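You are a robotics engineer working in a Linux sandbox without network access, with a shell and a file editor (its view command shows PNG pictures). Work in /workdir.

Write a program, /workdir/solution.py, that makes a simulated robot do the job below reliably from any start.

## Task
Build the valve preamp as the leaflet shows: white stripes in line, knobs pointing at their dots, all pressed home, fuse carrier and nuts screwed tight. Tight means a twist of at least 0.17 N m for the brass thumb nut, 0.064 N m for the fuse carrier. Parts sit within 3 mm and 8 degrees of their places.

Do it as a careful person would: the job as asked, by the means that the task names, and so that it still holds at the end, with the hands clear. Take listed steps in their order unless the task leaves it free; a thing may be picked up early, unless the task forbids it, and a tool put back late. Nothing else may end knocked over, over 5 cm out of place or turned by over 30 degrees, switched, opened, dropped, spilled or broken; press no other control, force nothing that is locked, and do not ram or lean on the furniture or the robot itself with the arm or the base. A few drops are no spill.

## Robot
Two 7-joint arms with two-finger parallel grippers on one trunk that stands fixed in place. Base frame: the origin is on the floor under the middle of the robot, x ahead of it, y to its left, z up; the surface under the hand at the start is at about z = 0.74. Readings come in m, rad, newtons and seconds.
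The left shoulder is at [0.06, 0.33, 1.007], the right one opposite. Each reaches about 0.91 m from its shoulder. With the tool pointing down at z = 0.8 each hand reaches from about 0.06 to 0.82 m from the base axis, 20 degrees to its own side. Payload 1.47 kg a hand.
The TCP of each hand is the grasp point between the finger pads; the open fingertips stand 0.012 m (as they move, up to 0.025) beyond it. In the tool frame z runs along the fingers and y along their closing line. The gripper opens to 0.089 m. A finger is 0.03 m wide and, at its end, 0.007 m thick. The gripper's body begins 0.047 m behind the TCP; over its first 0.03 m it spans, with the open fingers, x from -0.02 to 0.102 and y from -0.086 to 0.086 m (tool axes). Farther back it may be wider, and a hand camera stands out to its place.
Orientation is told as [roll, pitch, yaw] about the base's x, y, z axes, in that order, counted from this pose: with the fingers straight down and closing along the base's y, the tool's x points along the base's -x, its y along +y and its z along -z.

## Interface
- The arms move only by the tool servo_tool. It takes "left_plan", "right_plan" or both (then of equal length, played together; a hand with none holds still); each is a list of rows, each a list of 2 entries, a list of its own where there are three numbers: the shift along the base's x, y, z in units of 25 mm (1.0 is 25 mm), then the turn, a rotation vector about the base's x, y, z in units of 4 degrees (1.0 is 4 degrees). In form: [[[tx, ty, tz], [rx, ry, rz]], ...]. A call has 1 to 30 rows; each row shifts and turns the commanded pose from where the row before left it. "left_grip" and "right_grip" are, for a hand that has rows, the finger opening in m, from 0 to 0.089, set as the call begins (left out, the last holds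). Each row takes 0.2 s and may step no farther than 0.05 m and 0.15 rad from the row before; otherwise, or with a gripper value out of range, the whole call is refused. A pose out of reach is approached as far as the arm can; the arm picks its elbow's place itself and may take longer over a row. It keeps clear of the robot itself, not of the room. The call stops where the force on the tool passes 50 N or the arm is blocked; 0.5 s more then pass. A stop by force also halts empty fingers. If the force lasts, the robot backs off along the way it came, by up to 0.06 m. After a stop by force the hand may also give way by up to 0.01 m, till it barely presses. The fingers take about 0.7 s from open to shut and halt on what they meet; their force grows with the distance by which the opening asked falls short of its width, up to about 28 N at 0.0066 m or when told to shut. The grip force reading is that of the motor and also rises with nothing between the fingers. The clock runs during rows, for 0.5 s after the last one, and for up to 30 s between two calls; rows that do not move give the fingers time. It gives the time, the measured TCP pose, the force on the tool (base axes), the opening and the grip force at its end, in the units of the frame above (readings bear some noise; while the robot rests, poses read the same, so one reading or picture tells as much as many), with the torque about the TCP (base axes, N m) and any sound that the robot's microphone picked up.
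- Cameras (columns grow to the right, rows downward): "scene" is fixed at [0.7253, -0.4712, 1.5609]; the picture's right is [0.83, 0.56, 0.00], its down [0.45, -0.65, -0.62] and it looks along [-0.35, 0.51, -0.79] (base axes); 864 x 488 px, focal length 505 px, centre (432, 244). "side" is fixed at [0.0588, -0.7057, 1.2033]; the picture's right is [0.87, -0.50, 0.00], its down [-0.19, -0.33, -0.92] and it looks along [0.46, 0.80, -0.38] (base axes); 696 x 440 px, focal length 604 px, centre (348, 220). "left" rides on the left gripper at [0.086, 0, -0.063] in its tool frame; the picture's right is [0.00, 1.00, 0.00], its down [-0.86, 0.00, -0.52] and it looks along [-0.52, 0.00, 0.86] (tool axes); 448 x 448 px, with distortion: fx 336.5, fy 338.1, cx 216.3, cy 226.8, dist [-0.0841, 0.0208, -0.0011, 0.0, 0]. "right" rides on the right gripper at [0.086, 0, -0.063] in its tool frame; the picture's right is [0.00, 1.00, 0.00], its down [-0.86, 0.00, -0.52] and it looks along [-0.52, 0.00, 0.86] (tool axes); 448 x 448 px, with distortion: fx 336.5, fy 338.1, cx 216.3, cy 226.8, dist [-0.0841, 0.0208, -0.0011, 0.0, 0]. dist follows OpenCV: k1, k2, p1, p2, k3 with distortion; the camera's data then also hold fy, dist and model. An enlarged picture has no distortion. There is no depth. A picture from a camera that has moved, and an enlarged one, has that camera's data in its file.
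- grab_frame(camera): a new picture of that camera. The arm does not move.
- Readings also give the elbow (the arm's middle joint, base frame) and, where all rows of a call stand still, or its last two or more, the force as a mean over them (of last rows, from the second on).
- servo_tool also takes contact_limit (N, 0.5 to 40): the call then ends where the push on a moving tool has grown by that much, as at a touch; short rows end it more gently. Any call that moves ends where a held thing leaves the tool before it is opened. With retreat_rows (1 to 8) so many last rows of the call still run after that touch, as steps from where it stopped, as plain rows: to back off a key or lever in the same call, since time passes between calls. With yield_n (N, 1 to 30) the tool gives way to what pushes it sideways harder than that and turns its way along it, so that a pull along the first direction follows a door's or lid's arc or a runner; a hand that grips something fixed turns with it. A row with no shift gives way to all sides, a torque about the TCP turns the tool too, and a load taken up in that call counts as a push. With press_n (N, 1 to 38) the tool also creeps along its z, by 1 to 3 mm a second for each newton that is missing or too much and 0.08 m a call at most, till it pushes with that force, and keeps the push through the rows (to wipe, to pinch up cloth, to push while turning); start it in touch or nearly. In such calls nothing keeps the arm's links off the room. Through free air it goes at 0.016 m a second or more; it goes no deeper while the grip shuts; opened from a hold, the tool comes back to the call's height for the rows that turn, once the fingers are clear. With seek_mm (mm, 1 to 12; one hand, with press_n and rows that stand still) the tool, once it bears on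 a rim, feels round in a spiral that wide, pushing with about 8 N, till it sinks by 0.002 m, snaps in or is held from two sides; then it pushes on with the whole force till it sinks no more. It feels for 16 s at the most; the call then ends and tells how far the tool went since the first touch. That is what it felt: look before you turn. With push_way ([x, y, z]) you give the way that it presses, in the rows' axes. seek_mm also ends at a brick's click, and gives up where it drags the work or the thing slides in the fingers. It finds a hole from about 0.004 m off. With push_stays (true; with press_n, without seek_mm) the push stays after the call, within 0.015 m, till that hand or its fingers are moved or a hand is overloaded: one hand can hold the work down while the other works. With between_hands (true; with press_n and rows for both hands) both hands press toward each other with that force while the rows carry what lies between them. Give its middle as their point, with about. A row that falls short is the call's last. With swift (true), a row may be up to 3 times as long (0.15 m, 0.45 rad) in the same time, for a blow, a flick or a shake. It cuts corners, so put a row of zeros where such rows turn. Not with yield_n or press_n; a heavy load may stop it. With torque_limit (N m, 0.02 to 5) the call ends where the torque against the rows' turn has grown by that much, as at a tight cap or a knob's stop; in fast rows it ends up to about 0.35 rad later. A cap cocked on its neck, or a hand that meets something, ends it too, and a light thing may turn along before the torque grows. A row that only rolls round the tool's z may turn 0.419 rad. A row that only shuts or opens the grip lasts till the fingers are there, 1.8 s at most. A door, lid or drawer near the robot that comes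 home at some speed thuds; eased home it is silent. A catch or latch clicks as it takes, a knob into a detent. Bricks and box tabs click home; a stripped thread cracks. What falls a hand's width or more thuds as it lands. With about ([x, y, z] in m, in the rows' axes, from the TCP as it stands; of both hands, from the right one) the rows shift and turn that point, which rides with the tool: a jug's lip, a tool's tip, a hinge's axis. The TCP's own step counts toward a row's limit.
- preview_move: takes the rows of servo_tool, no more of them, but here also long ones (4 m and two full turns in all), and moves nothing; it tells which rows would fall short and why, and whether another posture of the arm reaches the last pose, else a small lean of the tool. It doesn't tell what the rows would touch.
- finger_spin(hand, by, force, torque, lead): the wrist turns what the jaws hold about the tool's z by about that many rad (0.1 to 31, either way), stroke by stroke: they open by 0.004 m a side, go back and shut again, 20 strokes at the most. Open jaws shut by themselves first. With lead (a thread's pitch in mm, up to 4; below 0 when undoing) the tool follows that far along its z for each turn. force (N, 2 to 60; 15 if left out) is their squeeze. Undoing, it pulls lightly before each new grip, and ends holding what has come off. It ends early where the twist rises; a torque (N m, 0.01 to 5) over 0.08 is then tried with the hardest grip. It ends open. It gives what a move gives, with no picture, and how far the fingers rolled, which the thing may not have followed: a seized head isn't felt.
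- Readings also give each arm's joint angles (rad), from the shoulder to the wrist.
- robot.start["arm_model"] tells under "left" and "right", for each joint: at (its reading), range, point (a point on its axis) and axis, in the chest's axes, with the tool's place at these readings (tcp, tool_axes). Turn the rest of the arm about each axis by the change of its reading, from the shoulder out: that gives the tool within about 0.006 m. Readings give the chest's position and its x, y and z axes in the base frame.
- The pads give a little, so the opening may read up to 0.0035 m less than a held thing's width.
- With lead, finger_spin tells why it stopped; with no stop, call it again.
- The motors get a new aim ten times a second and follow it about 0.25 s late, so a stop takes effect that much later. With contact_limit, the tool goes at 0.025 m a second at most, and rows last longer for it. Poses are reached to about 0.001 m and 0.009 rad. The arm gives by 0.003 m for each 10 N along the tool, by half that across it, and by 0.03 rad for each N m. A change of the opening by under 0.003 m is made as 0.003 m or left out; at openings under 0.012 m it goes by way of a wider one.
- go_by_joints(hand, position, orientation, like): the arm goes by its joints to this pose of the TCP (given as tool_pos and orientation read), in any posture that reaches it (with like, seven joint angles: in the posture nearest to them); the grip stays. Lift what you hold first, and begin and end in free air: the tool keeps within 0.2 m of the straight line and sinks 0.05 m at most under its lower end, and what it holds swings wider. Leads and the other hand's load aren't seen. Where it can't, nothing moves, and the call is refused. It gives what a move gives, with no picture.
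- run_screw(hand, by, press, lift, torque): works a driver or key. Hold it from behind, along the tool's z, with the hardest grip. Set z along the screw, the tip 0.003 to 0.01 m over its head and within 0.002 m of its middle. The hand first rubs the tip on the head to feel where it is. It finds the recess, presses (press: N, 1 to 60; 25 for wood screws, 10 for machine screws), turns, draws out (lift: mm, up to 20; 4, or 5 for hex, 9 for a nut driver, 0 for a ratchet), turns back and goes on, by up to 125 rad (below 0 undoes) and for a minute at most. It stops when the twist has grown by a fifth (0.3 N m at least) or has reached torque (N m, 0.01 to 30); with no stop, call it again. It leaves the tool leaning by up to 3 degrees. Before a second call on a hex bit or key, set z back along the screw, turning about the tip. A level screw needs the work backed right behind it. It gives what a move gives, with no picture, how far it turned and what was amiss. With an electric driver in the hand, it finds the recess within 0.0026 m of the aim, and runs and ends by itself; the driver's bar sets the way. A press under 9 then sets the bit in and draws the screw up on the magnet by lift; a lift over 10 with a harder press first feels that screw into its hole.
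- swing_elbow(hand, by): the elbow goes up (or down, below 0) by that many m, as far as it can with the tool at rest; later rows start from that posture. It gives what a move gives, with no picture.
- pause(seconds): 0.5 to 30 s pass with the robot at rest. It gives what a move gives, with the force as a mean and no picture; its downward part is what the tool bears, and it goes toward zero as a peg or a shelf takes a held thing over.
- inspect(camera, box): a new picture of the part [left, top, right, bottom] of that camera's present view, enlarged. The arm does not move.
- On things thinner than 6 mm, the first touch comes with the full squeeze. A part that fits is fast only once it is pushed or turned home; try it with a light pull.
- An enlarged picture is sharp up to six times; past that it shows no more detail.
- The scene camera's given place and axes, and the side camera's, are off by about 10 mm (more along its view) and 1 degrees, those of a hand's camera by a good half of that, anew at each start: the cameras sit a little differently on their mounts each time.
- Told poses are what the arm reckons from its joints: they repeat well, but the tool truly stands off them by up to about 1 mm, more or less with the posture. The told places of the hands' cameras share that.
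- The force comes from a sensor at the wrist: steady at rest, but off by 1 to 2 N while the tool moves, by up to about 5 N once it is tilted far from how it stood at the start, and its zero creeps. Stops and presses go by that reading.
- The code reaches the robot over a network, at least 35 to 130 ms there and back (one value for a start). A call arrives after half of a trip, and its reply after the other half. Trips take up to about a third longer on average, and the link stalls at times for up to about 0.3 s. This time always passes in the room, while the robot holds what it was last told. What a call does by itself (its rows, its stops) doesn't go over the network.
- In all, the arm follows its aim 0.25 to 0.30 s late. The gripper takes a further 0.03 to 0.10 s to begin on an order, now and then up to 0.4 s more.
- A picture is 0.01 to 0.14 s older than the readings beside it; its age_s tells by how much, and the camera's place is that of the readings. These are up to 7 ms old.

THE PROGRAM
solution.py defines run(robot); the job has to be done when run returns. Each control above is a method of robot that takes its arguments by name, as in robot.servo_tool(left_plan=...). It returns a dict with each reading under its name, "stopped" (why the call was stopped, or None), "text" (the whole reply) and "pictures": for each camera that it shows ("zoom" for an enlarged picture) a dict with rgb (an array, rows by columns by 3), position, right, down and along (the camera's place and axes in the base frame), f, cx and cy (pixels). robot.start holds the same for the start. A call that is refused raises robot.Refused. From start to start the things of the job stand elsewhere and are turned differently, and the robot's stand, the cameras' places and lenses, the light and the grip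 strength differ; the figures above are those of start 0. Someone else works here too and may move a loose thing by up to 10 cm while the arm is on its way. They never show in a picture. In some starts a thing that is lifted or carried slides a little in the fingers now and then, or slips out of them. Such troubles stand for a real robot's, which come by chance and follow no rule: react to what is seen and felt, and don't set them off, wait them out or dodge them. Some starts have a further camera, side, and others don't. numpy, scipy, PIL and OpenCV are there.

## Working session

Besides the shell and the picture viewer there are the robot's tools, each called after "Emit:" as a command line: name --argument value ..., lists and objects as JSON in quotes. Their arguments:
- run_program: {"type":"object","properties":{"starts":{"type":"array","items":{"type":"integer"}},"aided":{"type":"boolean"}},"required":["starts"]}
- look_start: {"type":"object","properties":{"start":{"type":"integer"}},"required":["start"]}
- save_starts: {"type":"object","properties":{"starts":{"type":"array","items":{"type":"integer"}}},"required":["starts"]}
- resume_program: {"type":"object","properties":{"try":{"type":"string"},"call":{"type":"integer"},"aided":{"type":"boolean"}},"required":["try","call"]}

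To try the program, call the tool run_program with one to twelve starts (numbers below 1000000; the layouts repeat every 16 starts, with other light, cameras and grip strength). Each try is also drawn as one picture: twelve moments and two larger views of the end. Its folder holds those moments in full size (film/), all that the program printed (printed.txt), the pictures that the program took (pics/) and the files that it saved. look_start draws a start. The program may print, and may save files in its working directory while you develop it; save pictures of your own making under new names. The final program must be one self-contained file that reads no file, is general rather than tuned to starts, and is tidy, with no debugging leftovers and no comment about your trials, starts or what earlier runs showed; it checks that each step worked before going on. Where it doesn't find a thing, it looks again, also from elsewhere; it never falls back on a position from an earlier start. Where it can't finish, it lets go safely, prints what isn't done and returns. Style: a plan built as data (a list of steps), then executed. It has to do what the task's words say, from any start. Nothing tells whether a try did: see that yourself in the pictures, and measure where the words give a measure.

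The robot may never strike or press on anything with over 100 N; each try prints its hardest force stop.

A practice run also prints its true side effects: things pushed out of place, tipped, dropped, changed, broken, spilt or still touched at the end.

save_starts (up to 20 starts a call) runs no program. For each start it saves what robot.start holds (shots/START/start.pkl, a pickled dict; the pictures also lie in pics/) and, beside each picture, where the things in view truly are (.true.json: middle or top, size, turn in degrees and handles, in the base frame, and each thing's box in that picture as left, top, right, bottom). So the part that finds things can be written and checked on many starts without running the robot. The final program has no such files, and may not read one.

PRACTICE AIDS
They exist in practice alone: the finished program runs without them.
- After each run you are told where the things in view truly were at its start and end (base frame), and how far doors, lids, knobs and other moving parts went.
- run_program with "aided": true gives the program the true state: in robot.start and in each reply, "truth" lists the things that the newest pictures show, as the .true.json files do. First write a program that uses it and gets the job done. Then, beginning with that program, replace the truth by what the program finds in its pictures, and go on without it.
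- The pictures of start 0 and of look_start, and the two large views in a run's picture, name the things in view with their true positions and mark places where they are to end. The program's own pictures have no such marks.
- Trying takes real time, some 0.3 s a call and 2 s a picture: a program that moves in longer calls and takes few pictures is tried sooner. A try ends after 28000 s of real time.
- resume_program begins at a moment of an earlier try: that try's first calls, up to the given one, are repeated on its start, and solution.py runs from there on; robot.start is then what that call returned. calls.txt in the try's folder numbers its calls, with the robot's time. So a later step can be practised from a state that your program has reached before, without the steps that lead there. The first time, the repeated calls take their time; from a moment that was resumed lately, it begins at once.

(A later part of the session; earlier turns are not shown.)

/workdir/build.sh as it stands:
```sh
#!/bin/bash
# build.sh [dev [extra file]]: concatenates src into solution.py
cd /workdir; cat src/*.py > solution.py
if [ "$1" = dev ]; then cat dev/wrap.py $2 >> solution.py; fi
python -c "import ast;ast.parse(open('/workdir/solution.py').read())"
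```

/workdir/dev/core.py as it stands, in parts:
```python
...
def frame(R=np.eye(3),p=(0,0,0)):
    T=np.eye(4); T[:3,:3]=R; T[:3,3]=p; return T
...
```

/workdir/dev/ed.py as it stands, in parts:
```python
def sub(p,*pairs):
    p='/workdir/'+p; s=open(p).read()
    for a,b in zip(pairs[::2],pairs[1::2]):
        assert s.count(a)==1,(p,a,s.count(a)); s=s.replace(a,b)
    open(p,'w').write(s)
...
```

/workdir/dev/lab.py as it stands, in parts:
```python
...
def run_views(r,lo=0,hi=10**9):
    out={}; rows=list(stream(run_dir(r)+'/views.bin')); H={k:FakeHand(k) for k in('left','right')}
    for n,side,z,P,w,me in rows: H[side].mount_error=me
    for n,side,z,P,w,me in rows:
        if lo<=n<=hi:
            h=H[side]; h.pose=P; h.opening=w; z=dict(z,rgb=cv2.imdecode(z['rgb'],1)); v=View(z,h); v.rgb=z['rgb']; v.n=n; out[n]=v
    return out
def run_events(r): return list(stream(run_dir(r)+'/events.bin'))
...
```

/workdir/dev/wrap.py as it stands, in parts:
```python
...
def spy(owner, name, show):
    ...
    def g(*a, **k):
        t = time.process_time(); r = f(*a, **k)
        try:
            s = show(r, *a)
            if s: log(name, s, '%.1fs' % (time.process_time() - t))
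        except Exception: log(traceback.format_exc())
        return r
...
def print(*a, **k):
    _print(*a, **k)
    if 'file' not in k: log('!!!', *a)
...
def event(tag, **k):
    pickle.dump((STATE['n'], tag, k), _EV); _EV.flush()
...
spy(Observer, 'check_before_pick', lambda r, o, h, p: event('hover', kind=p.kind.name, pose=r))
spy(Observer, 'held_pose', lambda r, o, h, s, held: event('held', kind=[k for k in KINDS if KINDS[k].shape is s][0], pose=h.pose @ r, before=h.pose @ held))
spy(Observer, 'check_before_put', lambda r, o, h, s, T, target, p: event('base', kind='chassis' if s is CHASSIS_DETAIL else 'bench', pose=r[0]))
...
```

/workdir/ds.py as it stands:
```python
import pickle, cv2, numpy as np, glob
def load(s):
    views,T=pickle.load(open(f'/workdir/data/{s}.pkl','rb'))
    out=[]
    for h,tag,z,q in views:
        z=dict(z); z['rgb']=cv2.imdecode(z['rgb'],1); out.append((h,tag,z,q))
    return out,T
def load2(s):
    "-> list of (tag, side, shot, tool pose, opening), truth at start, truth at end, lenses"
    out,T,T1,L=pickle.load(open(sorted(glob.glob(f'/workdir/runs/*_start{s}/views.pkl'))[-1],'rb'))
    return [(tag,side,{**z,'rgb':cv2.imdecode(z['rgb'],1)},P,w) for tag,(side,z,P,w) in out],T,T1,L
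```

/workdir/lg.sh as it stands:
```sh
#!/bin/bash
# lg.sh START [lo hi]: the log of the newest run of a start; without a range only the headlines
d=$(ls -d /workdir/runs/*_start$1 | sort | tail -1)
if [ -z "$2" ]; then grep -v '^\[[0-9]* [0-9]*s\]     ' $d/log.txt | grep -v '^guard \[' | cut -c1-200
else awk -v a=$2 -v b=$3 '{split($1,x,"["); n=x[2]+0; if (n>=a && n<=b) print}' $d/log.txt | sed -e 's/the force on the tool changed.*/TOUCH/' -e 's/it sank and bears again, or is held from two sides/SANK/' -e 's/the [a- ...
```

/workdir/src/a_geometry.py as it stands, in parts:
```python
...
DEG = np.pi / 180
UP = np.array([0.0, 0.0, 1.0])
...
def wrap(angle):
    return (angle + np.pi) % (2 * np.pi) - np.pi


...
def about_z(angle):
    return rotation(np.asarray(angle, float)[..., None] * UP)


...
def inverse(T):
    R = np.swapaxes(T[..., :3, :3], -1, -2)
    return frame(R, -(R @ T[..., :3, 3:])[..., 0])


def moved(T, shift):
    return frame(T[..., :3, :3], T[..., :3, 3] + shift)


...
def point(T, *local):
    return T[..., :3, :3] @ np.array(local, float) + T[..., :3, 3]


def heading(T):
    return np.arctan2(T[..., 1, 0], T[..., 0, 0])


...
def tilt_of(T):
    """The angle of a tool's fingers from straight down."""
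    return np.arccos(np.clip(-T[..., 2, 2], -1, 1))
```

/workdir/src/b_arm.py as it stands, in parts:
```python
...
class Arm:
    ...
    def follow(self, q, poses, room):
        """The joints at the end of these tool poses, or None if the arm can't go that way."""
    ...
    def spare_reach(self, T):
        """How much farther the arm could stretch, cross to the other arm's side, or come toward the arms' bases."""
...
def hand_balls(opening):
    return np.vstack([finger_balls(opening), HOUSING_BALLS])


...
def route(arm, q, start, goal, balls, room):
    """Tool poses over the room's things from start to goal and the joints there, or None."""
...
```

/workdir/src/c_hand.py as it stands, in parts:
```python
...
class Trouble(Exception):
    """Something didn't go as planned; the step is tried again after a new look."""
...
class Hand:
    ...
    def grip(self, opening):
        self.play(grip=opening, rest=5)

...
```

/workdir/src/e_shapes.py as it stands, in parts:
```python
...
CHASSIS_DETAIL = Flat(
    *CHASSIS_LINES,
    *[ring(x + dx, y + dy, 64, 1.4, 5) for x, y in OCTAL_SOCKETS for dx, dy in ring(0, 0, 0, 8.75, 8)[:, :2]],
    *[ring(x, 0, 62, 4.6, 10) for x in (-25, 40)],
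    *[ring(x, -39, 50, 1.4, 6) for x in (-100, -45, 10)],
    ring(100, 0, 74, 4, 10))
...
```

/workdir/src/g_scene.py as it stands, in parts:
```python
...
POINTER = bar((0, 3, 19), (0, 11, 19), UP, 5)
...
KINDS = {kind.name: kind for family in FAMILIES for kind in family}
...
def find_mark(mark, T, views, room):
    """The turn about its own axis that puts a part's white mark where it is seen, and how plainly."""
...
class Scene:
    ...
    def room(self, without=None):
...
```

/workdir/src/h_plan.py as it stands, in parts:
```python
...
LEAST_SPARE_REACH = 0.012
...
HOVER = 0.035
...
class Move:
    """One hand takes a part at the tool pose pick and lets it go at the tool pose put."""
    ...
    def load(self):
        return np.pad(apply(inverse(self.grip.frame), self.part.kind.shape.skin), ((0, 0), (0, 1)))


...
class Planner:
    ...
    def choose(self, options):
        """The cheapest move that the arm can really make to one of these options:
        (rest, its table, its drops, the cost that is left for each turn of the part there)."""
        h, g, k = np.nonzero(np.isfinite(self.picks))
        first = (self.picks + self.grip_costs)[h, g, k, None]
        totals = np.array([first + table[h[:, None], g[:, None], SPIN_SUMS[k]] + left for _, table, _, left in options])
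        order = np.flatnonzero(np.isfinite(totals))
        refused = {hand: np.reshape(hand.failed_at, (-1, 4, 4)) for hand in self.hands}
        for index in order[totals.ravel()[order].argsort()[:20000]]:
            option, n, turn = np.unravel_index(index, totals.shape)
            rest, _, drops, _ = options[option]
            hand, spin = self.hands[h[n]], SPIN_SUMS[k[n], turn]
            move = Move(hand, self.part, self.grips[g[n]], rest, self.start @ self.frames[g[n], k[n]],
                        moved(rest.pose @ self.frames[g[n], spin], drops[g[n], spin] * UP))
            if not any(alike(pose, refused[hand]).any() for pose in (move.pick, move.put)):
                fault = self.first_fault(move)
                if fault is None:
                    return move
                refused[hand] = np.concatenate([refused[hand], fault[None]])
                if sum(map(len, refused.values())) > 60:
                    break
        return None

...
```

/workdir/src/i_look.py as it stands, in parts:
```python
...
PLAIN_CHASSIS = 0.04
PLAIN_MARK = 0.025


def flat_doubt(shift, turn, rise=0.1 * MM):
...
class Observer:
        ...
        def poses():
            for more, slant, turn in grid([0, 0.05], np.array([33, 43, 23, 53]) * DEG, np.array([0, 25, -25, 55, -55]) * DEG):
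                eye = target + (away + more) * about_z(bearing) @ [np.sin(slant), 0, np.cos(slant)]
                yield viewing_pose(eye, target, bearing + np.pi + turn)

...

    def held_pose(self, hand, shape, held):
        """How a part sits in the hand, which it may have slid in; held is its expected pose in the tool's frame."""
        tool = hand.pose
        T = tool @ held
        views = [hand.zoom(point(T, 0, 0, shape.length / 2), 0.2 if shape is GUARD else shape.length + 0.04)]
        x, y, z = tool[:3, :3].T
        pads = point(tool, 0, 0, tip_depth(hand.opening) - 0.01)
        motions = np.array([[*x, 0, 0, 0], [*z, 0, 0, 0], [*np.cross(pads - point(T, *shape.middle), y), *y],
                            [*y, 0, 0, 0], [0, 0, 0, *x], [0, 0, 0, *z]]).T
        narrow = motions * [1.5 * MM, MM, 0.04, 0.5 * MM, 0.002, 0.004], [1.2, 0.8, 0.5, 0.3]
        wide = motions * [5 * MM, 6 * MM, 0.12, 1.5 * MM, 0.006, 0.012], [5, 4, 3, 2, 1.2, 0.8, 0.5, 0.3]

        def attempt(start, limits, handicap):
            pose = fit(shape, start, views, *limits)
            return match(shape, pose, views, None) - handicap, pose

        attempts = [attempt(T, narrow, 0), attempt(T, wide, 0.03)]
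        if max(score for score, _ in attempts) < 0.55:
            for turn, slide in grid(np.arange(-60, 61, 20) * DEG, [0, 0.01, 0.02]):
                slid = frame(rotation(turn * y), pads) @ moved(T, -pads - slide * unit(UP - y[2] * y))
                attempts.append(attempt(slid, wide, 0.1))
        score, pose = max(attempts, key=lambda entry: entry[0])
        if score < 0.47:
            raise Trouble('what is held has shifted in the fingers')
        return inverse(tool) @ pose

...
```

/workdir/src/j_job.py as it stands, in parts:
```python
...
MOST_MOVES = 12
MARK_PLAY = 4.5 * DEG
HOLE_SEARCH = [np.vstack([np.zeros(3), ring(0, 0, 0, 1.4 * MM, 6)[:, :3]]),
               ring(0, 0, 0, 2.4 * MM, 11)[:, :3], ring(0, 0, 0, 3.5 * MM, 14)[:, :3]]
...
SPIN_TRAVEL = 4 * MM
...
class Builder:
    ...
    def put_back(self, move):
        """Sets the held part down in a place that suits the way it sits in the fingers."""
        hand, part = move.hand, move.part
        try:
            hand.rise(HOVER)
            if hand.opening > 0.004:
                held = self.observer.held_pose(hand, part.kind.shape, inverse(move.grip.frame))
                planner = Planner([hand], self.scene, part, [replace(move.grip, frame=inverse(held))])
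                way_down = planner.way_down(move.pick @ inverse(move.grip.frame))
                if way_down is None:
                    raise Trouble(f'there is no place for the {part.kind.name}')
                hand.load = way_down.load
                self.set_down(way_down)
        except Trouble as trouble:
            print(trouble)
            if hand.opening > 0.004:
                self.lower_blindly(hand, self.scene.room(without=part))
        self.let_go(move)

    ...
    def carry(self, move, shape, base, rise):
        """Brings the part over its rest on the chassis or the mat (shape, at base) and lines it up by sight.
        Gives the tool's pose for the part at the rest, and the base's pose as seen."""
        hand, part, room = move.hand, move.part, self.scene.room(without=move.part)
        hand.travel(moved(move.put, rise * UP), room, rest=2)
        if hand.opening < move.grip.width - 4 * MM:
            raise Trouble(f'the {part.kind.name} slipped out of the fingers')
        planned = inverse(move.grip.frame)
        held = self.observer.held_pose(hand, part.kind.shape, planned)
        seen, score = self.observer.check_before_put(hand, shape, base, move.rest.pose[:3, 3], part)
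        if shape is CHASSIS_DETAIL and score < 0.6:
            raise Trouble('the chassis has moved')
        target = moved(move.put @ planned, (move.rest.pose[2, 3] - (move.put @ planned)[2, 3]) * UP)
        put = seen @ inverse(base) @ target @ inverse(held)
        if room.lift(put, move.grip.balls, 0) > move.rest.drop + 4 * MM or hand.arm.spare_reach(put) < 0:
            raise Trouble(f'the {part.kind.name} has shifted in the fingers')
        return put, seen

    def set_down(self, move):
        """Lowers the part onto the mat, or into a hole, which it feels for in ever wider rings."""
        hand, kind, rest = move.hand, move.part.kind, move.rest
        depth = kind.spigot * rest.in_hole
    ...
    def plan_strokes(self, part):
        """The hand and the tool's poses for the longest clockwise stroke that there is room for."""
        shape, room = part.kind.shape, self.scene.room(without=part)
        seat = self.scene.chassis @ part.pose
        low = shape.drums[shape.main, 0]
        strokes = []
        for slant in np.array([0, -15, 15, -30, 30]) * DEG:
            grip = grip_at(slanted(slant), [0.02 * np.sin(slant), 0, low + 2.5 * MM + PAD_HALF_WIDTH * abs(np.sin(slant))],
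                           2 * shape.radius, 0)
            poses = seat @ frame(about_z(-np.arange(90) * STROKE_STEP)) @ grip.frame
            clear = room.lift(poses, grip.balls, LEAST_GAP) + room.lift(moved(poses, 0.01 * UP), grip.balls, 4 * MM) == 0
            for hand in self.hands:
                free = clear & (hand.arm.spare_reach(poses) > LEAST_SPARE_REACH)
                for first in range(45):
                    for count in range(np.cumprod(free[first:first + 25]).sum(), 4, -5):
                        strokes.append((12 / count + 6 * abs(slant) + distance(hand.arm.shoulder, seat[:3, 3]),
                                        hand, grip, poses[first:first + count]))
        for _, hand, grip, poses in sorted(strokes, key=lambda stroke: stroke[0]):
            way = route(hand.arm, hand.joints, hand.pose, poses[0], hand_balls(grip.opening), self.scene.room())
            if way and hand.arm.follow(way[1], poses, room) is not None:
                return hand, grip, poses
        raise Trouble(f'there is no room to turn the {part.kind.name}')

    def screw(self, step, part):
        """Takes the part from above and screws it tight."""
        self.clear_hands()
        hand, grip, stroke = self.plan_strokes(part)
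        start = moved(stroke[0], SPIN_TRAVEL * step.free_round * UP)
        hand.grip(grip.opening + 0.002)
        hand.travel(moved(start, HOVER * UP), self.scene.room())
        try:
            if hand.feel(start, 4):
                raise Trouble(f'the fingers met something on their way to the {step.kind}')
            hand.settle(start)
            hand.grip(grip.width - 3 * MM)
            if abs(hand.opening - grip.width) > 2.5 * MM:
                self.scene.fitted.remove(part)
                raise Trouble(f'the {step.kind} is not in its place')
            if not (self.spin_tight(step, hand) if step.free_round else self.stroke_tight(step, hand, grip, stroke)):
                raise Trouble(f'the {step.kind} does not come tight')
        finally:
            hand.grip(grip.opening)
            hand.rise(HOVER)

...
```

```bash
cd /workdir && ./lg.sh 43 | grep -n -i "check_before_put\|moved\|STEP" | cut -c1-180; for s in 3 7 8 43 45 46 47; do d=runs/037_start$s; echo == $s; grep "finge " $d/log.txt | sed -e 's/{.*}//' | cut -c1-220; done; cat dev/ov.py dev/lab.py
```

```text
1:[0 0s] === STEP knob GAIN
6:[108 260s] !!! knob GAIN: the red knob has moved
12:[195 449s] check_before_put d [ 0.1 -0.4  0.1] yaw -0.04 match 0.91 0.0s
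15:[205 475s] === STEP valve guard
20:[228 535s] check_before_put d [-0.2 -0.2  0.1] yaw -0.03 match 0.92 0.0s
22:[232 542s] === STEP left thumb nut
27:[254 602s] check_before_put d [0.7 0.8 0. ] yaw 0.05 match 0.92 0.0s
30:[278 813s] === STEP right thumb nut
35:[304 880s] check_before_put d [ 0.  -0.2  0. ] yaw 0.00 match 0.58 0.0s
36:[304 880s] !!! right thumb nut: the chassis has moved
40:[310 894s] check_before_put d [ 1.   0.9 -0.2] yaw -0.05 match 0.67 0.0s
48:[400 1080s] check_before_put d [-0.2 -0.1  0.1] yaw 0.07 match 0.85 0.0s
== 3
[185 504s]     finge l 0  (695.8 172.0 934.7 y-7.1 l0.3,0.0) F [ 0.2 -0.1 -0.1] Mz -0.010 w 38.1  fingers rolled: 20.595 strokes: 7
[187 565s]     finge l 0  (695.1 172.2 935.7 y-7.4 l-0.0,-0.2) F [ 0.5 -0.2 -0.1] Mz 0.010 w 38.1  fingers rolled: 15.708 strokes: 6
[189 589s]     finge l 0  (695.6 172.1 938.5 y54.2 l0.2,-0.2) F [0.4 0.  0.1] Mz 0.010 w 37.5 the twist at the wrist rose to the torque asked for fingers rolled: 1.466 strokes: 3
[190 601s]     finge l 0  (695.7 172.1 938.5 y47.8 l0.2,-0.2) F [-0.1  0.1  0.3] Mz 0.010 w 37.5 the twist at the wrist rose to the torque asked for fingers rolled: 0.017 strokes: 2
== 7
[221 604s]     finge l 0  (601.2 241.9 935.5 y-12.4 l-0.1,0.0) F [ 0.3  0.2 -0.1] Mz 0.010 w 38.1  fingers rolled: 20.769 strokes: 7
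[223 664s]     finge l 0  (600.6 241.9 935.7 y7.1 l0.0,0.7) F [ 0.2  0.2 -0.1] Mz 0.020 w 38.1  fingers rolled: 15.359 strokes: 6
[225 697s]     finge l 0  (601.7 241.8 937.5 y172.4 l0.0,0.9) F [ 0.2  0.3 -0.2] Mz 0.010 w 38.1 the twist at the wrist rose to the torque asked for fingers rolled: 1.92 strokes: 4
[227 713s]     finge l 0  (601.6 241.3 938.8 y126.3 l0.2,0.8) F [-0.1  0.3  0.1] Mz 0.020 w 38.1 the twist at the wrist rose to the torque asked for fingers rolled: 0.75 strokes: 2
[228 724s]     finge l 0  (601.6 241.3 938.8 y124.0 l0.3,0.8) F [ 0.1  0.2 -0.1] Mz 0.020 w 38.1 the twist at the wrist rose to the torque asked for fingers rolled: 0.017 strokes: 2
[267 885s]     finge r 0  (603.1 -1.3 935.7 y50.5 l0.7,-0.4) F [0.3 0.2 0.2] Mz -0.010 w 38.1  fingers rolled: 19.548 strokes: 7
[270 947s]     finge r 0  (602.6 -2.0 935.5 y50.5 l0.1,-0.6) F [0.4 0.2 0.3] Mz 0.000 w 38.1  fingers rolled: 15.708 strokes: 6
[273 974s]     finge r 0  (602.6 -1.7 936.8 y109.8 l-0.0,-0.6) F [0.1 0.  0.3] Mz -0.010 w 37.5 the twist at the wrist rose to the torque asked for fingers rolled: 2.339 strokes: 3
[275 987s]     finge r 0  (602.8 -2.2 937.7 y103.1 l-0.1,-0.4) F [ 0.1 -0.1  0.3] Mz -0.010 w 37.5 the twist at the wrist rose to the torque asked for fingers rolled: 0.017 strokes: 2
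== 8
[190 517s]     finge l 0  (582.0 79.0 936.5 y-33.7 l-0.9,-0.1) F [ 0.7 -0.5 -0.7] Mz 0.020 w 37.6  fingers rolled: 20.944 strokes: 7
[192 578s]     finge l 0  (581.2 79.6 937.1 y-34.0 l-0.7,0.4) F [ 0.8 -0.7 -0.6] Mz 0.020 w 37.6  fingers rolled: 15.708 strokes: 6
[194 602s]     finge l 0  (581.9 79.6 937.7 y53.8 l-0.8,0.2) F [ 0.8 -0.5 -0.4] Mz 0.020 w 37.6 the twist at the wrist rose to the torque asked for fingers rolled: 1.466 strokes: 3
[195 614s]     finge l 0  (582.1 79.6 937.8 y47.3 l-0.6,0.3) F [ 0.8 -0.7 -0.5] Mz 0.010 w 36.7 the twist at the wrist rose to the torque asked for fingers rolled: 0.017 strokes: 2
[235 778s]     finge r 0  (568.6 -163.8 935.4 y46.0 l-0.2,0.4) F [ 0.3 -0.3 -1. ] Mz 0.010 w 38.1  fingers rolled: 19.548 strokes: 7
[237 839s]     finge r 0  (568.2 -164.6 935.1 y45.6 l0.2,0.4) F [ 0.2 -0.5 -0.5] Mz 0.010 w 38.1  fingers rolled: 15.708 strokes: 6
[240 866s]     finge r 0  (568.5 -164.7 938.0 y108.3 l0.2,0.2) F [ 0.1 -0.4 -0.6] Mz 0.010 w 37.6 the twist at the wrist rose to the torque asked for fingers rolled: 2.321 strokes: 3
[241 878s]     finge r 0  (568.6 -165.6 937.9 y102.7 l0.4,0.2) F [ 0.  -0.6 -0.8] Mz 0.010 w 37.6 the twist at the wrist rose to the torque asked for fingers rolled: 0.017 strokes: 2
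== 43
[270 704s]     finge l 0  (667.3 85.2 934.8 y-15.8 l0.8,0.5) F [ 0.1  0.1 -0.2] Mz 0.020 w 38.1  fingers rolled: 20.769 strokes: 7
[273 765s]     finge l 0  (666.5 85.6 936.2 y-16.4 l0.4,-0.2) F [ 0.2  0.1 -0.4] Mz 0.010 w 38.1  fingers rolled: 15.708 strokes: 6
[275 798s]     finge l 0  (667.0 84.8 937.3 y103.2 l0.7,-0.1) F [ 0.1  0.1 -0.5] Mz 0.020 w 38.4 the twist at the wrist rose to the torque asked for fingers rolled: 1.728 strokes: 4
[276 810s]     finge l 0  (666.7 84.7 937.4 y89.4 l0.6,-0.1) F [ 0.  -0.1 -0.4] Mz 0.020 w 36.7 the twist at the wrist rose to the torque asked for fingers rolled: 0.017 strokes: 2
[413 1173s]     finge r 0  (685.3 -158.5 934.8 y34.6 l0.9,-0.0) F [ 0.2 -0.5 -0.8] Mz 0.010 w 37.7  fingers rolled: 19.897 strokes: 7
[415 1233s]     finge r 0  (684.8 -158.6 935.4 y23.7 l0.4,-0.9) F [ 0.4 -0.7 -0.6] Mz 0.000 w 37.7  fingers rolled: 15.882 strokes: 6
[417 1258s]     finge r 0  (683.9 -157.5 937.2 y123.4 l1.0,-0.3) F [ 0.5 -0.4 -0.9] Mz 0.000 w 37.7 the twist at the wrist rose to the torque asked for fingers rolled: 1.92 strokes: 3
[418 1270s]     finge r 0  (683.6 -156.4 937.2 y116.2 l0.8,-0.4) F [ 0.5 -0.8 -0.6] Mz 0.010 w 37.7 the twist at the wrist rose to the torque asked for fingers rolled: 0.017 strokes: 2
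== 45
[276 695s]     finge l 0  (582.0 189.7 934.2 y-20.7 l0.6,-0.3) F [-1.   0.1  0. ] Mz -0.030 w 37.6  fingers rolled: 20.769 strokes: 7
[278 756s]     finge l 0  (583.2 189.7 936.4 y-1.4 l-0.2,-0.2) F [-1.3 -0.1 -0.1] Mz 0.000 w 37.6  fingers rolled: 15.359 strokes: 6
[280 782s]     finge l 0  (582.4 190.0 937.7 y112.4 l0.1,-0.0) F [-1.1 -0.3  0.4] Mz 0.000 w 37.6 the twist at the wrist rose to the torque asked for fingers rolled: 1.99 strokes: 3
[281 794s]     finge l 0  (582.4 190.4 937.8 y97.6 l0.1,-0.1) F [-1.4  0.1  0. ] Mz -0.020 w 36.7 the twist at the wrist rose to the torque asked for fingers rolled: 0.017 strokes: 2
[320 953s]     finge r 0  (577.2 -54.4 935.1 y48.1 l0.4,-0.5) F [-0.7 -0.4  0.3] Mz 0.000 w 37.2  fingers rolled: 19.548 strokes: 7
[323 1015s]     finge r 0  (576.4 -54.8 936.8 y48.1 l0.0,-0.7) F [-0.7 -0.4  0.4] Mz 0.000 w 37.6  fingers rolled: 15.708 strokes: 6
[325 1040s]     finge r 0  (576.7 -54.1 938.6 y123.4 l0.2,-0.3) F [-0.6 -0.5  0.3] Mz 0.000 w 37.6 the twist at the wrist rose to the torque asked for fingers rolled: 2.321 strokes: 3
[326 1052s]     finge r 0  (576.7 -53.9 938.5 y118.1 l0.1,-0.3) F [-0.6 -0.2  0.3] Mz -0.010 w 37.6 the twist at the wrist rose to the torque asked for fingers rolled: 0.017 strokes: 2
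== 46
[190 537s]     finge l 0  (640.4 190.4 937.5 y-16.3 l0.4,-0.5) F [-0.4  0.3  0.3] Mz 0.000 w 37.6  fingers rolled: 20.769 strokes: 7
[193 600s]     finge l 0  (641.6 190.5 937.2 y-16.8 l-0.6,-0.1) F [-0.1  0.3  0.4] Mz -0.010 w 37.6  fingers rolled: 15.708 strokes: 6
[195 623s]     finge l 0  (640.9 191.3 937.8 y75.9 l-0.3,-0.3) F [-0.3  0.2  0.5] Mz -0.010 w 37.6 the twist at the wrist rose to the torque asked for fingers rolled: 1.466 strokes: 3
[196 658s]     finge l 0  (640.6 190.5 937.8 y159.3 l-0.1,-0.8) F [-0.1  0.3  0.4] Mz 0.000 w 36.7 the twist at the wrist rose to the torque asked for fingers rolled: 1.606 strokes: 5
[197 670s]     finge l 0  (640.6 190.5 937.7 y159.1 l-0.2,-0.8) F [-0.3  0.3  0.2] Mz -0.020 w 38.1 the twist at the wrist rose to the torque asked for fingers rolled: 0.017 strokes: 2
[240 836s]     finge r 0  (660.0 -52.3 935.8 y44.4 l-0.2,0.2) F [-0.2  0.2  0. ] Mz 0.020 w 37.2  fingers rolled: 19.722 strokes: 7
[242 898s]     finge r 0  (659.8 -52.5 935.2 y44.3 l0.8,0.2) F [-0.3  0.1 -0.1] Mz 0.020 w 37.6  fingers rolled: 15.708 strokes: 6
[244 924s]     finge r 0  (659.7 -52.2 937.2 y129.2 l0.5,0.4) F [-0.2  0.  -0.2] Mz 0.020 w 37.6 the twist at the wrist rose to the torque asked for fingers rolled: 2.304 strokes: 3
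[245 936s]     finge r 0  (659.7 -52.2 937.2 y126.1 l0.6,0.4) F [-0.5  0.1  0.1] Mz 0.020 w 37.6 the twist at the wrist rose to the torque asked for fingers rolled: 0.017 strokes: 2
== 47
[187 510s]     finge l 0  (581.6 47.6 933.5 y-39.7 l-0.4,-0.5) F [0.2 0.5 0. ] Mz 0.010 w 37.1  fingers rolled: 21.118 strokes: 7
[189 570s]     finge l 0  (581.0 48.7 933.6 y-30.2 l-0.8,-0.5) F [ 0.2  0.4 -0.6] Mz 0.000 w 37.1  fingers rolled: 15.533 strokes: 6
[192 596s]     finge l 0  (581.0 48.8 937.5 y56.4 l-0.9,-0.0) F [ 0.6  0.6 -0.6] Mz 0.010 w 36.8 the twist at the wrist rose to the torque asked for fingers rolled: 1.466 strokes: 3
[193 607s]     finge l 0  (581.2 48.9 937.4 y54.2 l-0.8,0.1) F [ 0.5  0.7 -0.5] Mz 0.010 w 38.1 the twist at the wrist rose to the torque asked for fingers rolled: 0.017 strokes: 2
[232 771s]     finge r 0  (583.1 -197.4 935.0 y40.5 l-0.7,0.4) F [ 0.   0.2 -0.2] Mz -0.010 w 38.1  fingers rolled: 19.722 strokes: 7
[234 850s]     finge r 0  (583.6 -198.0 934.2 y107.7 l-0.8,0.5) F [-0.1  0.   0. ] Mz -0.010 w 38.4 the twist at the wrist rose to the torque asked for fingers rolled: 18.064 strokes: 8
[236 862s]     finge r 0  (583.5 -198.0 937.8 y104.7 l-0.8,0.5) F [-0.2  0.  -0.3] Mz 0.000 w 37.6 the twist at the wrist rose to the torque asked for fingers rolled: 0.017 strokes: 2
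"ov.py RUN lo hi [scale] [cols]: montage of the views in a call range with the fitted outlines"
from lab import *
r,lo,hi=sys.argv[1],int(sys.argv[2]),int(sys.argv[3]); sc=float(sys.argv[4]) if len(sys.argv)>4 else .7
V=run_views(r,lo,hi); E=[e for e in run_events(r) if e[1]!='scene']; ims=[]
for n,v in V.items():
    e=next((e for e in E if e[0]>=n),None); ok=e and e[0]-n<22
    im=draw(v,shape_named(e[2]['kind']),e[2]['pose']) if ok else draw(v,Flat(ring(0,0,0,1,3)),np.eye(4))
    cv2.putText(im,'%d %s'%(n,e[1] if ok else ''),(5,20),0,.6,(255,255,255),2); ims.append(im)
mont(ims,int(sys.argv[5]) if len(sys.argv)>5 else 4,'/workdir/v/a.png',sc)
"dev harness: loads src modules in one namespace and builds Views from the datasets"
import sys,glob,os,pickle,time; sys.path[:0]=['/workdir','/workdir/dev']
import ds; from mont import mont
TABLE=0.74; MAT=0.752
for f in sorted(glob.glob('/workdir/src/*.py')): exec(compile(open(f).read(),f,'exec'),globals())
np.set_printoptions(precision=2,suppress=True,linewidth=220)
class FakeHand:
    def __init__(s,side): s.side=side; s.mount_error=np.zeros(7)
def dataset(s,cal=True,tags=None):
    V,T,T1,L=ds.load2(s); H={k:FakeHand(k) for k in('left','right')}; out={}; C=None
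    if cal and os.path.exists(f'/workdir/data/cal{s}.pkl'):
        C,H['left'].mount_error,H['right'].mount_error=pickle.load(open(f'/workdir/data/cal{s}.pkl','rb'))
    for tag,side,z,P,w in V:
        if tags is not None and tag not in tags: continue
        h=H[side]; h.pose=P; h.opening=w; v=View(z,h); v.rgb=z['rgb']; out.setdefault(tag,[]).append(v)
    return out,T,H,C,T1
def draw(v,shape,T,room=None,im=None,col=(0,255,255),r=1):
    im=(np.clip(v.image**2*1.0,0,1)**.75*255).astype(np.uint8)[...,::-1].copy() if im is None else im
    for u in v.trace(shape,T,room)[1]: cv2.circle(im,tuple(np.round(u*16).astype(int)),r*10,col,-1,cv2.LINE_AA,4)
    return im
def plane(v,T,xr,yr,res):
    X,Y=np.meshgrid(np.arange(xr[0],xr[1],res),np.arange(yr[1],yr[0],-res)); uv=v.project(apply(T,np.stack([X,Y,0*X],-1).reshape(-1,3)).reshape(X.shape+(3,))).astype(np.float32)
    return cv2.remap(v.rgb,uv,None,cv2.INTER_CUBIC)[...,::-1].copy()
STARTS=[s for s in range(16,32) if glob.glob(f'/workdir/runs/*_start{s}/views.pkl')]
def shape_of(name):
    for k,v in (('small v',SMALL_VALVE),('large v',LARGE_VALVE),('transformer',TRANSFORMER),('screening',CAN),('capacitor',CAPACITOR),('fuse',FUSE),('nut',NUT),*[(c+' pointer',KNOBS[c]) for c in KNOBS]):
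        if k in name: return v
def bench_of(T):
    a,b=np.array(T[4]['centre']),np.array(T[9]['centre']); yaw=np.arctan2(*(b-a)[1::-1]); B=level(*(a+b)[:2]/2,.752,yaw); return moved(B,-.03*B[:3,1])
def gt(s): return pickle.load(open(f'/workdir/data/gt{s}.pkl','rb'))
def stream(f):
    f=open(f,'rb')
    while True:
        try: yield pickle.load(f)
        except Exception: return
def run_dir(r):
    r=str(r); return sorted(glob.glob(f'/workdir/runs/{r}*' if '_' in r else f'/workdir/runs/*_start{r}'))[-1]
def run_views(r,lo=0,hi=10**9):
    out={}; rows=list(stream(run_dir(r)+'/views.bin')); H={k:FakeHand(k) for k in('left','right')}
    for n,side,z,P,w,me in rows: H[side].mount_error=me
    for n,side,z,P,w,me in rows:
        if lo<=n<=hi:
            h=H[side]; h.pose=P; h.opening=w; z=dict(z,rgb=cv2.imdecode(z['rgb'],1)); v=View(z,h); v.rgb=z['rgb']; v.n=n; out[n]=v
    return out
def run_events(r): return list(stream(run_dir(r)+'/events.bin'))
def scene_from(d):
    sc=Scene(None,None,[],[]); sc.bench,sc.chassis=d['bench'],d['chassis']; sc.loose=[Part(KINDS[k],P) for k,P in d['loose']]; sc.fitted=[Part(KINDS[k],P) for k,P in d['fitted']]; return sc
def shape_named(k): return {'chassis':CHASSIS_DETAIL,'bench':BENCH}.get(k) or KINDS[k].shape
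```

```bash
cd /workdir/dev && export OMP_NUM_THREADS=1 OPENBLAS_NUM_THREADS=1 && python ov.py 037_start43 303 304 1.3 2
```

```text
(no output)
```

View /workdir/v/a.png

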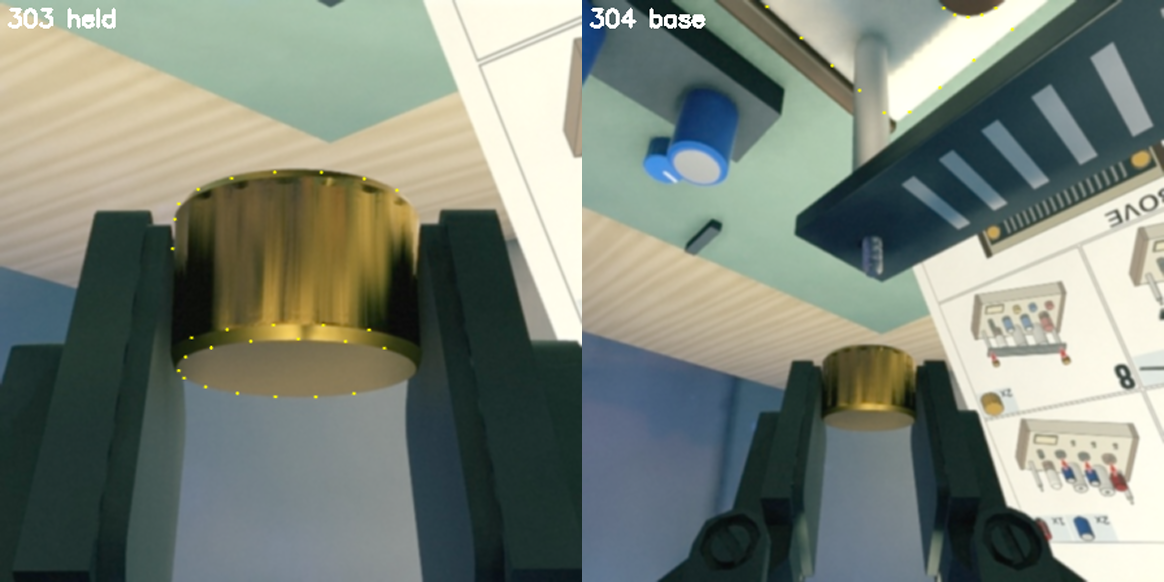

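```bash
cd /workdir && ./lg.sh 3 | grep "plan_strokes\|plan_move\|!!!" | head -12 | cut -c1-200; python - <<'P'
import json,glob
for s in range(16):
    f=glob.glob(f'/workdir/shots/{s}/pics/*scene.true.json') or glob.glob(f'/workdir/shots/{s}/*/*scene*.json')
    t=json.load(open(f[0]))
    t=t if isinstance(t,list) else t.get('things',t)
    for o in t:
        if 'chassis' in o['name']: print(s,{k:o[k] for k in o if k in('centre','middle','top','yaw_deg','turn','yaw')})
P
```

```text
[97 235s] plan_move right red knob w25.0 c1.7 pick (587.7 -228.3 783.7 y87.0 l-15.0,0.8) put (585.4 144.6 836.4 y-177.5 l0.6,-15.0) hole=False 1.3s
[132 322s] plan_move right guard w40.0 c2.1 pick (606.9 -314.7 784.2 y-177.6 l1.3,-30.0) put (703.0 -2.4 920.6 y-87.5 l30.0,1.3) hole=False 0.5s
[159 388s] plan_move left nut w25.0 c1.7 pick (609.8 331.9 780.3 y-105.0 l0.0,0.0) put (690.1 172.7 940.0 y167.4 l0.0,0.0) hole=False 1.6s
[179 427s] plan_strokes left (696.4 171.4 934.0 y-87.5 l0.0,0.0) 25 0.1s
[203 638s] plan_move left nut w25.0 c2.8 pick (476.0 290.5 783.8 y-33.0 l16.3,25.2) put (700.9 -69.2 943.6 y152.5 l-13.9,-26.6) hole=False 1.4s
[224 688s] plan_strokes right (706.7 -73.7 937.3 y-79.5 l14.8,2.7) 21 0.1s
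[225 690s] !!! right thumb nut: the right hand has no way there
[287 782s] plan_strokes right (706.5 -73.5 937.2 y-79.5 l14.8,2.7) 21 0.1s
[288 814s] !!! right thumb nut: the right hand has no way there
[344 901s] plan_strokes right (706.6 -73.7 937.1 y-79.6 l14.8,2.7) 21 0.1s
[345 933s] !!! right thumb nut: the right hand has no way there
[407 1026s] plan_strokes right (706.5 -73.5 937.1 y-79.5 l14.8,2.7) 21 0.1s
0 {'centre': [0.475, 0.115, 0.834], 'yaw': 82.0}
1 {'centre': [0.516, 0.112, 0.834], 'yaw': -93.0}
2 {'centre': [0.572, 0.124, 0.834], 'yaw': -83.0}
3 {'centre': [0.643, 0.047, 0.834], 'yaw': -87.0}
4 {'centre': [0.513, 0.005, 0.834], 'yaw': 91.0}
5 {'centre': [0.547, -0.125, 0.834], 'yaw': -89.0}
6 {'centre': [0.441, 0.048, 0.834], 'yaw': 86.0}
7 {'centre': [0.544, 0.119, 0.834], 'yaw': -90.0}
8 {'centre': [0.518, -0.039, 0.834], 'yaw': -93.0}
9 {'centre': [0.561, -0.012, 0.834], 'yaw': -91.0}
10 {'centre': [0.434, -0.06, 0.834], 'yaw': -84.0}
11 {'centre': [0.618, -0.042, 0.834], 'yaw': -86.0}
12 {'centre': [0.445, -0.024, 0.834], 'yaw': -90.0}
13 {'centre': [0.522, 0.069, 0.834], 'yaw': -91.0}
14 {'centre': [0.593, 0.065, 0.834], 'yaw': -85.0}
15 {'centre': [0.524, -0.075, 0.834], 'yaw': -89.0}
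```

```bash
cd /workdir/dev && export OMP_NUM_THREADS=1 OPENBLAS_NUM_THREADS=1 && cat ed.py && cat > t_hm.py <<'P'
"mark seen on held parts"
from lab import *
for d in sorted(glob.glob('/workdir/runs/034_*')+glob.glob('/workdir/runs/037_*')):
    r=os.path.basename(d)
    globals()['run_dir']=lambda r:'/workdir/runs/'+r
    E=run_events(r); o=[]
    marked={}
    for n,tag,k in E:
        if tag=='study': marked[k['kind']]=k['marked']
        if tag=='held' and KINDS[k['kind']].mark is not None and marked.get(k['kind']):
            v=list(run_views(r,n,n).values())
            if not v: continue
            a,e=find_mark(KINDS[k['kind']].mark,k['pose'],v,None)
            o.append('%s@%d %.0f/%.3f'%(k['kind'][:5],n,wrap(a)/DEG,e))
    print(r,' | '.join(o))
P
python t_hm.py
```

```text
def sub(p,*pairs):
    p='/workdir/'+p; s=open(p).read()
    for a,b in zip(pairs[::2],pairs[1::2]):
        assert s.count(a)==1,(p,a,s.count(a)); s=s.replace(a,b)
    open(p,'w').write(s)
def between(p,a,b):
    s=open('/workdir/'+p).read(); i=s.index(a); return s[i:s.index(b,i)] if b else s[i:]
g,h,i,j,c='src/g_scene.py','src/h_plan.py','src/i_look.py','src/j_job.py','src/c_hand.py'
034_start0 small@114 108/0.050 | small@147 -120/0.087 | large@182 74/0.054 | trans@469 104/0.028 | red k@630 -118/0.038 | blue @664 88/0.063 | yello@700 152/0.057
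034_start1 small@116 112/0.031 | small@180 100/0.055 | large@213 78/0.050 | trans@540 -90/0.035 | red k@697 122/0.104 | blue @730 -74/0.096
034_start10 small@160 100/0.034 | small@237 86/0.051 | large@270 4/0.037 | trans@545 -90/0.056
034_start12 small@113 110/0.037 | small@175 120/0.022 | large@208 76/0.055 | trans@450 -76/0.050 | red k@620 136/0.123 | blue @656 -132/0.068 | yello@688 -76/0.085
034_start15 small@116 112/0.031 | small@180 100/0.055 | large@213 78/0.050 | trans@540 -90/0.035 | red k@697 122/0.104 | blue @730 -74/0.096
034_start2 small@116 112/0.029 | small@151 102/0.013 | large@182 72/0.036 | trans@434 104/0.058 | red k@604 -88/0.122 | blue @638 46/0.122 | yello@671 48/0.033
034_start3 
034_start4 small@114 108/0.036 | small@148 126/0.035 | large@180 98/0.040 | trans@583 88/0.024 | red k@721 -90/0.086 | blue @756 60/0.107 | yello@787 -54/0.003
034_start5 small@117 108/0.037 | small@185 66/0.042 | large@217 78/0.055 | trans@533 140/0.025 | trans@543 -82/0.014 | trans@668 92/0.057 | red k@983 -108/0.121 | blue @1018 -106/0.123 | yello@1053 -46/0.040
034_start6 small@114 110/0.043 | small@149 54/0.055 | large@185 172/0.049 | trans@468 90/0.019 | red k@578 -102/0.057 | blue @611 -104/0.064 | yello@646 -2/0.024
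034_start7 small@117 108/0.033 | small@174 110/0.030 | large@207 76/0.055 | trans@449 92/0.078 | red k@587 -46/0.122 | blue @618 -120/0.099 | yello@652 134/0.107
034_start8 small@204 100/0.049 | small@266 58/0.037 | large@300 118/0.045 | trans@575 -104/0.069 | red k@748 -126/0.058 | blue @784 -16/0.079 | yello@818 0/0.015
037_start3 red k@108 88/0.122
037_start41 red k@196 -80/0.115 | red k@230 -136/0.052 | red k@233 -134/0.054 | red k@235 -136/0.122 | red k@329 46/0.056
037_start43 red k@194 -160/0.082
037_start45 red k@116 -48/0.106
037_start46 red k@115 42/0.055
037_start47 red k@110 106/0.096
037_start7 red k@149 30/0.070
037_start8 red k@115 120/0.116
```

```bash
cd /workdir/dev && export OMP_NUM_THREADS=1 OPENBLAS_NUM_THREADS=1 && cat > t_hm.py <<'P'
"mark seen on held parts"
from lab import *
for d in sorted(glob.glob('/workdir/runs/034_*')+glob.glob('/workdir/runs/037_*')):
    r=os.path.basename(d)
    globals()['run_dir']=lambda r:'/workdir/runs/'+r
    E=run_events(r); o=[]
    marked={}
    for m,(n,tag,k) in enumerate(E):
        if tag=='study': marked[k['kind']]=k['marked']
        if tag=='held' and KINDS[k['kind']].mark is not None and m+1<len(E) and E[m+1][2].get('kind')=='chassis':
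            v=list(run_views(r,n,n).values())
            if not v: continue
            C=E[m+1][2]['pose']; P=k['pose']; P=P@frame(about_z(heading(C)-heading(P)))
            a,e=find_mark(KINDS[k['kind']].mark,P,v,None)
            b=np.arctan2(*point(inverse(P),*v[0].eye)[1::-1])
            o.append('%s@%d %.0f/%.3f b%.0f'%(k['kind'][:3],n,wrap(a)/DEG,e,b/DEG))
    print(r,' | '.join(o))
P
python t_hm.py
```

```text
034_start0 sma@114 138/0.049 b-152 | sma@147 0/0.087 b-62 | lar@182 60/0.051 b163 | tra@469 -2/0.027 b73 | red@630 2/0.038 b-60 | blu@664 -2/0.063 b90 | yel@700 2/0.057 b28
034_start1 sma@116 142/0.030 b-150 | sma@180 -64/0.052 b15 | lar@213 62/0.050 b164 | tra@540 0/0.035 b-89 | red@697 2/0.104 b60 | blu@730 0/0.096 b-106
034_start10 sma@160 114/0.033 b-166 | sma@237 -94/0.051 b-3 | lar@270 -26/0.037 b147 | tra@545 2/0.057 b-91
034_start12 sma@113 140/0.034 b-150 | sma@175 -14/0.025 b45 | lar@208 62/0.055 b165 | tra@450 0/0.047 b-105 | red@620 0/0.123 b44 | blu@656 4/0.067 b-46 | yel@688 -2/0.085 b-106
034_start15 sma@116 142/0.030 b-150 | sma@180 -64/0.052 b15 | lar@213 62/0.050 b164 | tra@540 0/0.035 b-89 | red@697 2/0.104 b60 | blu@730 0/0.096 b-106
034_start2 sma@116 142/0.030 b-149 | sma@151 146/0.012 b-134 | lar@182 -138/0.037 b-29 | tra@434 0/0.058 b77 | red@604 2/0.122 b-89 | blu@638 2/0.122 b134 | yel@671 2/0.032 b134
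034_start3 
034_start4 sma@114 -56/0.034 b19 | sma@148 96/0.035 b154 | lar@180 -84/0.040 b4 | tra@583 -4/0.025 b94 | red@721 0/0.086 b-85 | blu@756 0/0.107 b125 | yel@787 6/0.003 b-115
034_start5 sma@117 -42/0.037 b27 | sma@185 -142/0.046 b-30 | lar@217 64/0.051 b165 | tra@533 -144/0.026 b-106 | tra@668 2/0.057 b87 | red@983 -4/0.121 b-75 | blu@1018 0/0.122 b-76 | yel@1053 0/0.041 b-136
034_start6 sma@114 140/0.044 b-152 | sma@149 24/0.055 b148 | lar@185 22/0.050 b29 | tra@468 0/0.019 b89 | red@578 2/0.057 b-71 | blu@611 0/0.064 b-72 | yel@646 -2/0.024 b-176
034_start7 sma@117 140/0.032 b-151 | sma@174 140/0.030 b-151 | lar@207 -118/0.051 b-16 | tra@449 2/0.078 b89 | red@587 -2/0.123 b-136 | blu@618 0/0.099 b-64 | yel@652 0/0.107 b43
034_start8 sma@204 114/0.050 b-166 | sma@266 14/0.035 b134 | lar@300 -18/0.049 b44 | tra@575 0/0.069 b-76 | red@748 10/0.058 b-42 | blu@784 -2/0.079 b-163 | yel@818 0/0.015 b-178
037_start3 red@108 -2/0.122 b90
037_start41 red@196 10/0.115 b-89 | red@230 0/0.051 b-44 | red@329 0/0.055 b136
037_start43 red@194 4/0.082 b-17
037_start45 red@116 -2/0.108 b-134
037_start46 red@115 -2/0.055 b137
037_start47 red@110 0/0.096 b75
037_start7 red@149 0/0.070 b149
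037_start8 red@115 0/0.116 b63
```

```bash
cd /workdir/dev && python - <<'P'
from ed import *
sub(h,"""            move = Move(hand, self.part, self.grips[g[n]], rest, self.start @ self.frames[g[n], k[n]],
                        moved(rest.pose @ self.frames[g[n], spin], drops[g[n], spin] * UP))
""","""            grip = replace(self.grips[g[n]], frame=self.frames[g[n], k[n]])
            move = Move(hand, self.part, grip, rest, self.start @ grip.frame,
                        moved(rest.pose @ self.frames[g[n], spin], drops[g[n], spin] * UP))
""")
sub(i,'''    def held_pose(self, hand, shape, held):
        """How a part sits in the hand, which it may have slid in; held is its expected pose in the tool's frame."""
        tool = hand.pose
''','''    def held_pose(self, hand, part, held):
        """How a part sits in the hand, which it may have slid in; held is its expected pose in the tool's frame."""
        shape, tool = part.kind.shape, hand.pose
''',"""            raise Trouble('what is held has shifted in the fingers')
""","""            raise Trouble(f'the {part.kind.name} has shifted in the fingers')
        if part.marked and part.kind.mark is POINTER:
            angle, evidence = find_mark(POINTER, pose, views, None)
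            if evidence > PLAIN_MARK and abs(wrap(angle)) > MARK_PLAY:
                pose = pose @ frame(about_z(angle))
""","PLAIN_MARK = 0.025\n","PLAIN_MARK = 0.025\nMARK_PLAY = 4.5 * DEG\n")
sub(j,"MARK_PLAY = 4.5 * DEG\n","",
"held_pose(hand, part.kind.shape, inverse(move.grip.frame))","held_pose(hand, part, inverse(move.grip.frame))",
"held_pose(hand, part.kind.shape, planned)","held_pose(hand, part, planned)",
"shape is CHASSIS_DETAIL and score < 0.6","shape is CHASSIS_DETAIL and score < 0.5",
"""                free = clear & (hand.arm.spare_reach(poses) > LEAST_SPARE_REACH)
""","""                free = clear & (hand.arm.spare_reach(moved(poses, (HOVER + SPIN_TRAVEL) * UP)) > 0.008)
""",
"""            way = route(hand.arm, hand.joints, hand.pose, poses[0], hand_balls(grip.opening), self.scene.room())
            if way and hand.arm.follow(way[1], poses, room) is not None:
""","""            hover = moved(poses[0], (HOVER + SPIN_TRAVEL) * UP)
            way = route(hand.arm, hand.joints, hand.pose, hover, hand_balls(grip.opening), self.scene.room())
            if way and hand.arm.follow(way[1], poses, room) is not None:
""",
"""        start = moved(stroke[0], SPIN_TRAVEL * step.free_round * UP)
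""","""        spinning = step.free_round and tilt_of(stroke[0]) < DEG
        start = moved(stroke[0], SPIN_TRAVEL * spinning * UP)
""","if step.free_round else self.stroke_tight","if spinning else self.stroke_tight")
sub('dev/wrap.py',"spy(Observer, 'held_pose', lambda r, o, h, s, held: event('held', kind=[k for k in KINDS if KINDS[k].shape is s][0],","spy(Observer, 'held_pose', lambda r, o, h, s, held: event('held', kind=s.kind.name,")
P
cd /workdir && ./build.sh dev exp/lim.py && cat exp/lim.py
```

```text
MOST_MOVES = 6
```

```bash
cd /workdir && echo "MOST_MOVES = 8" > exp/lim.py && ./build.sh dev exp/lim.py
```

```text
(no output)
```

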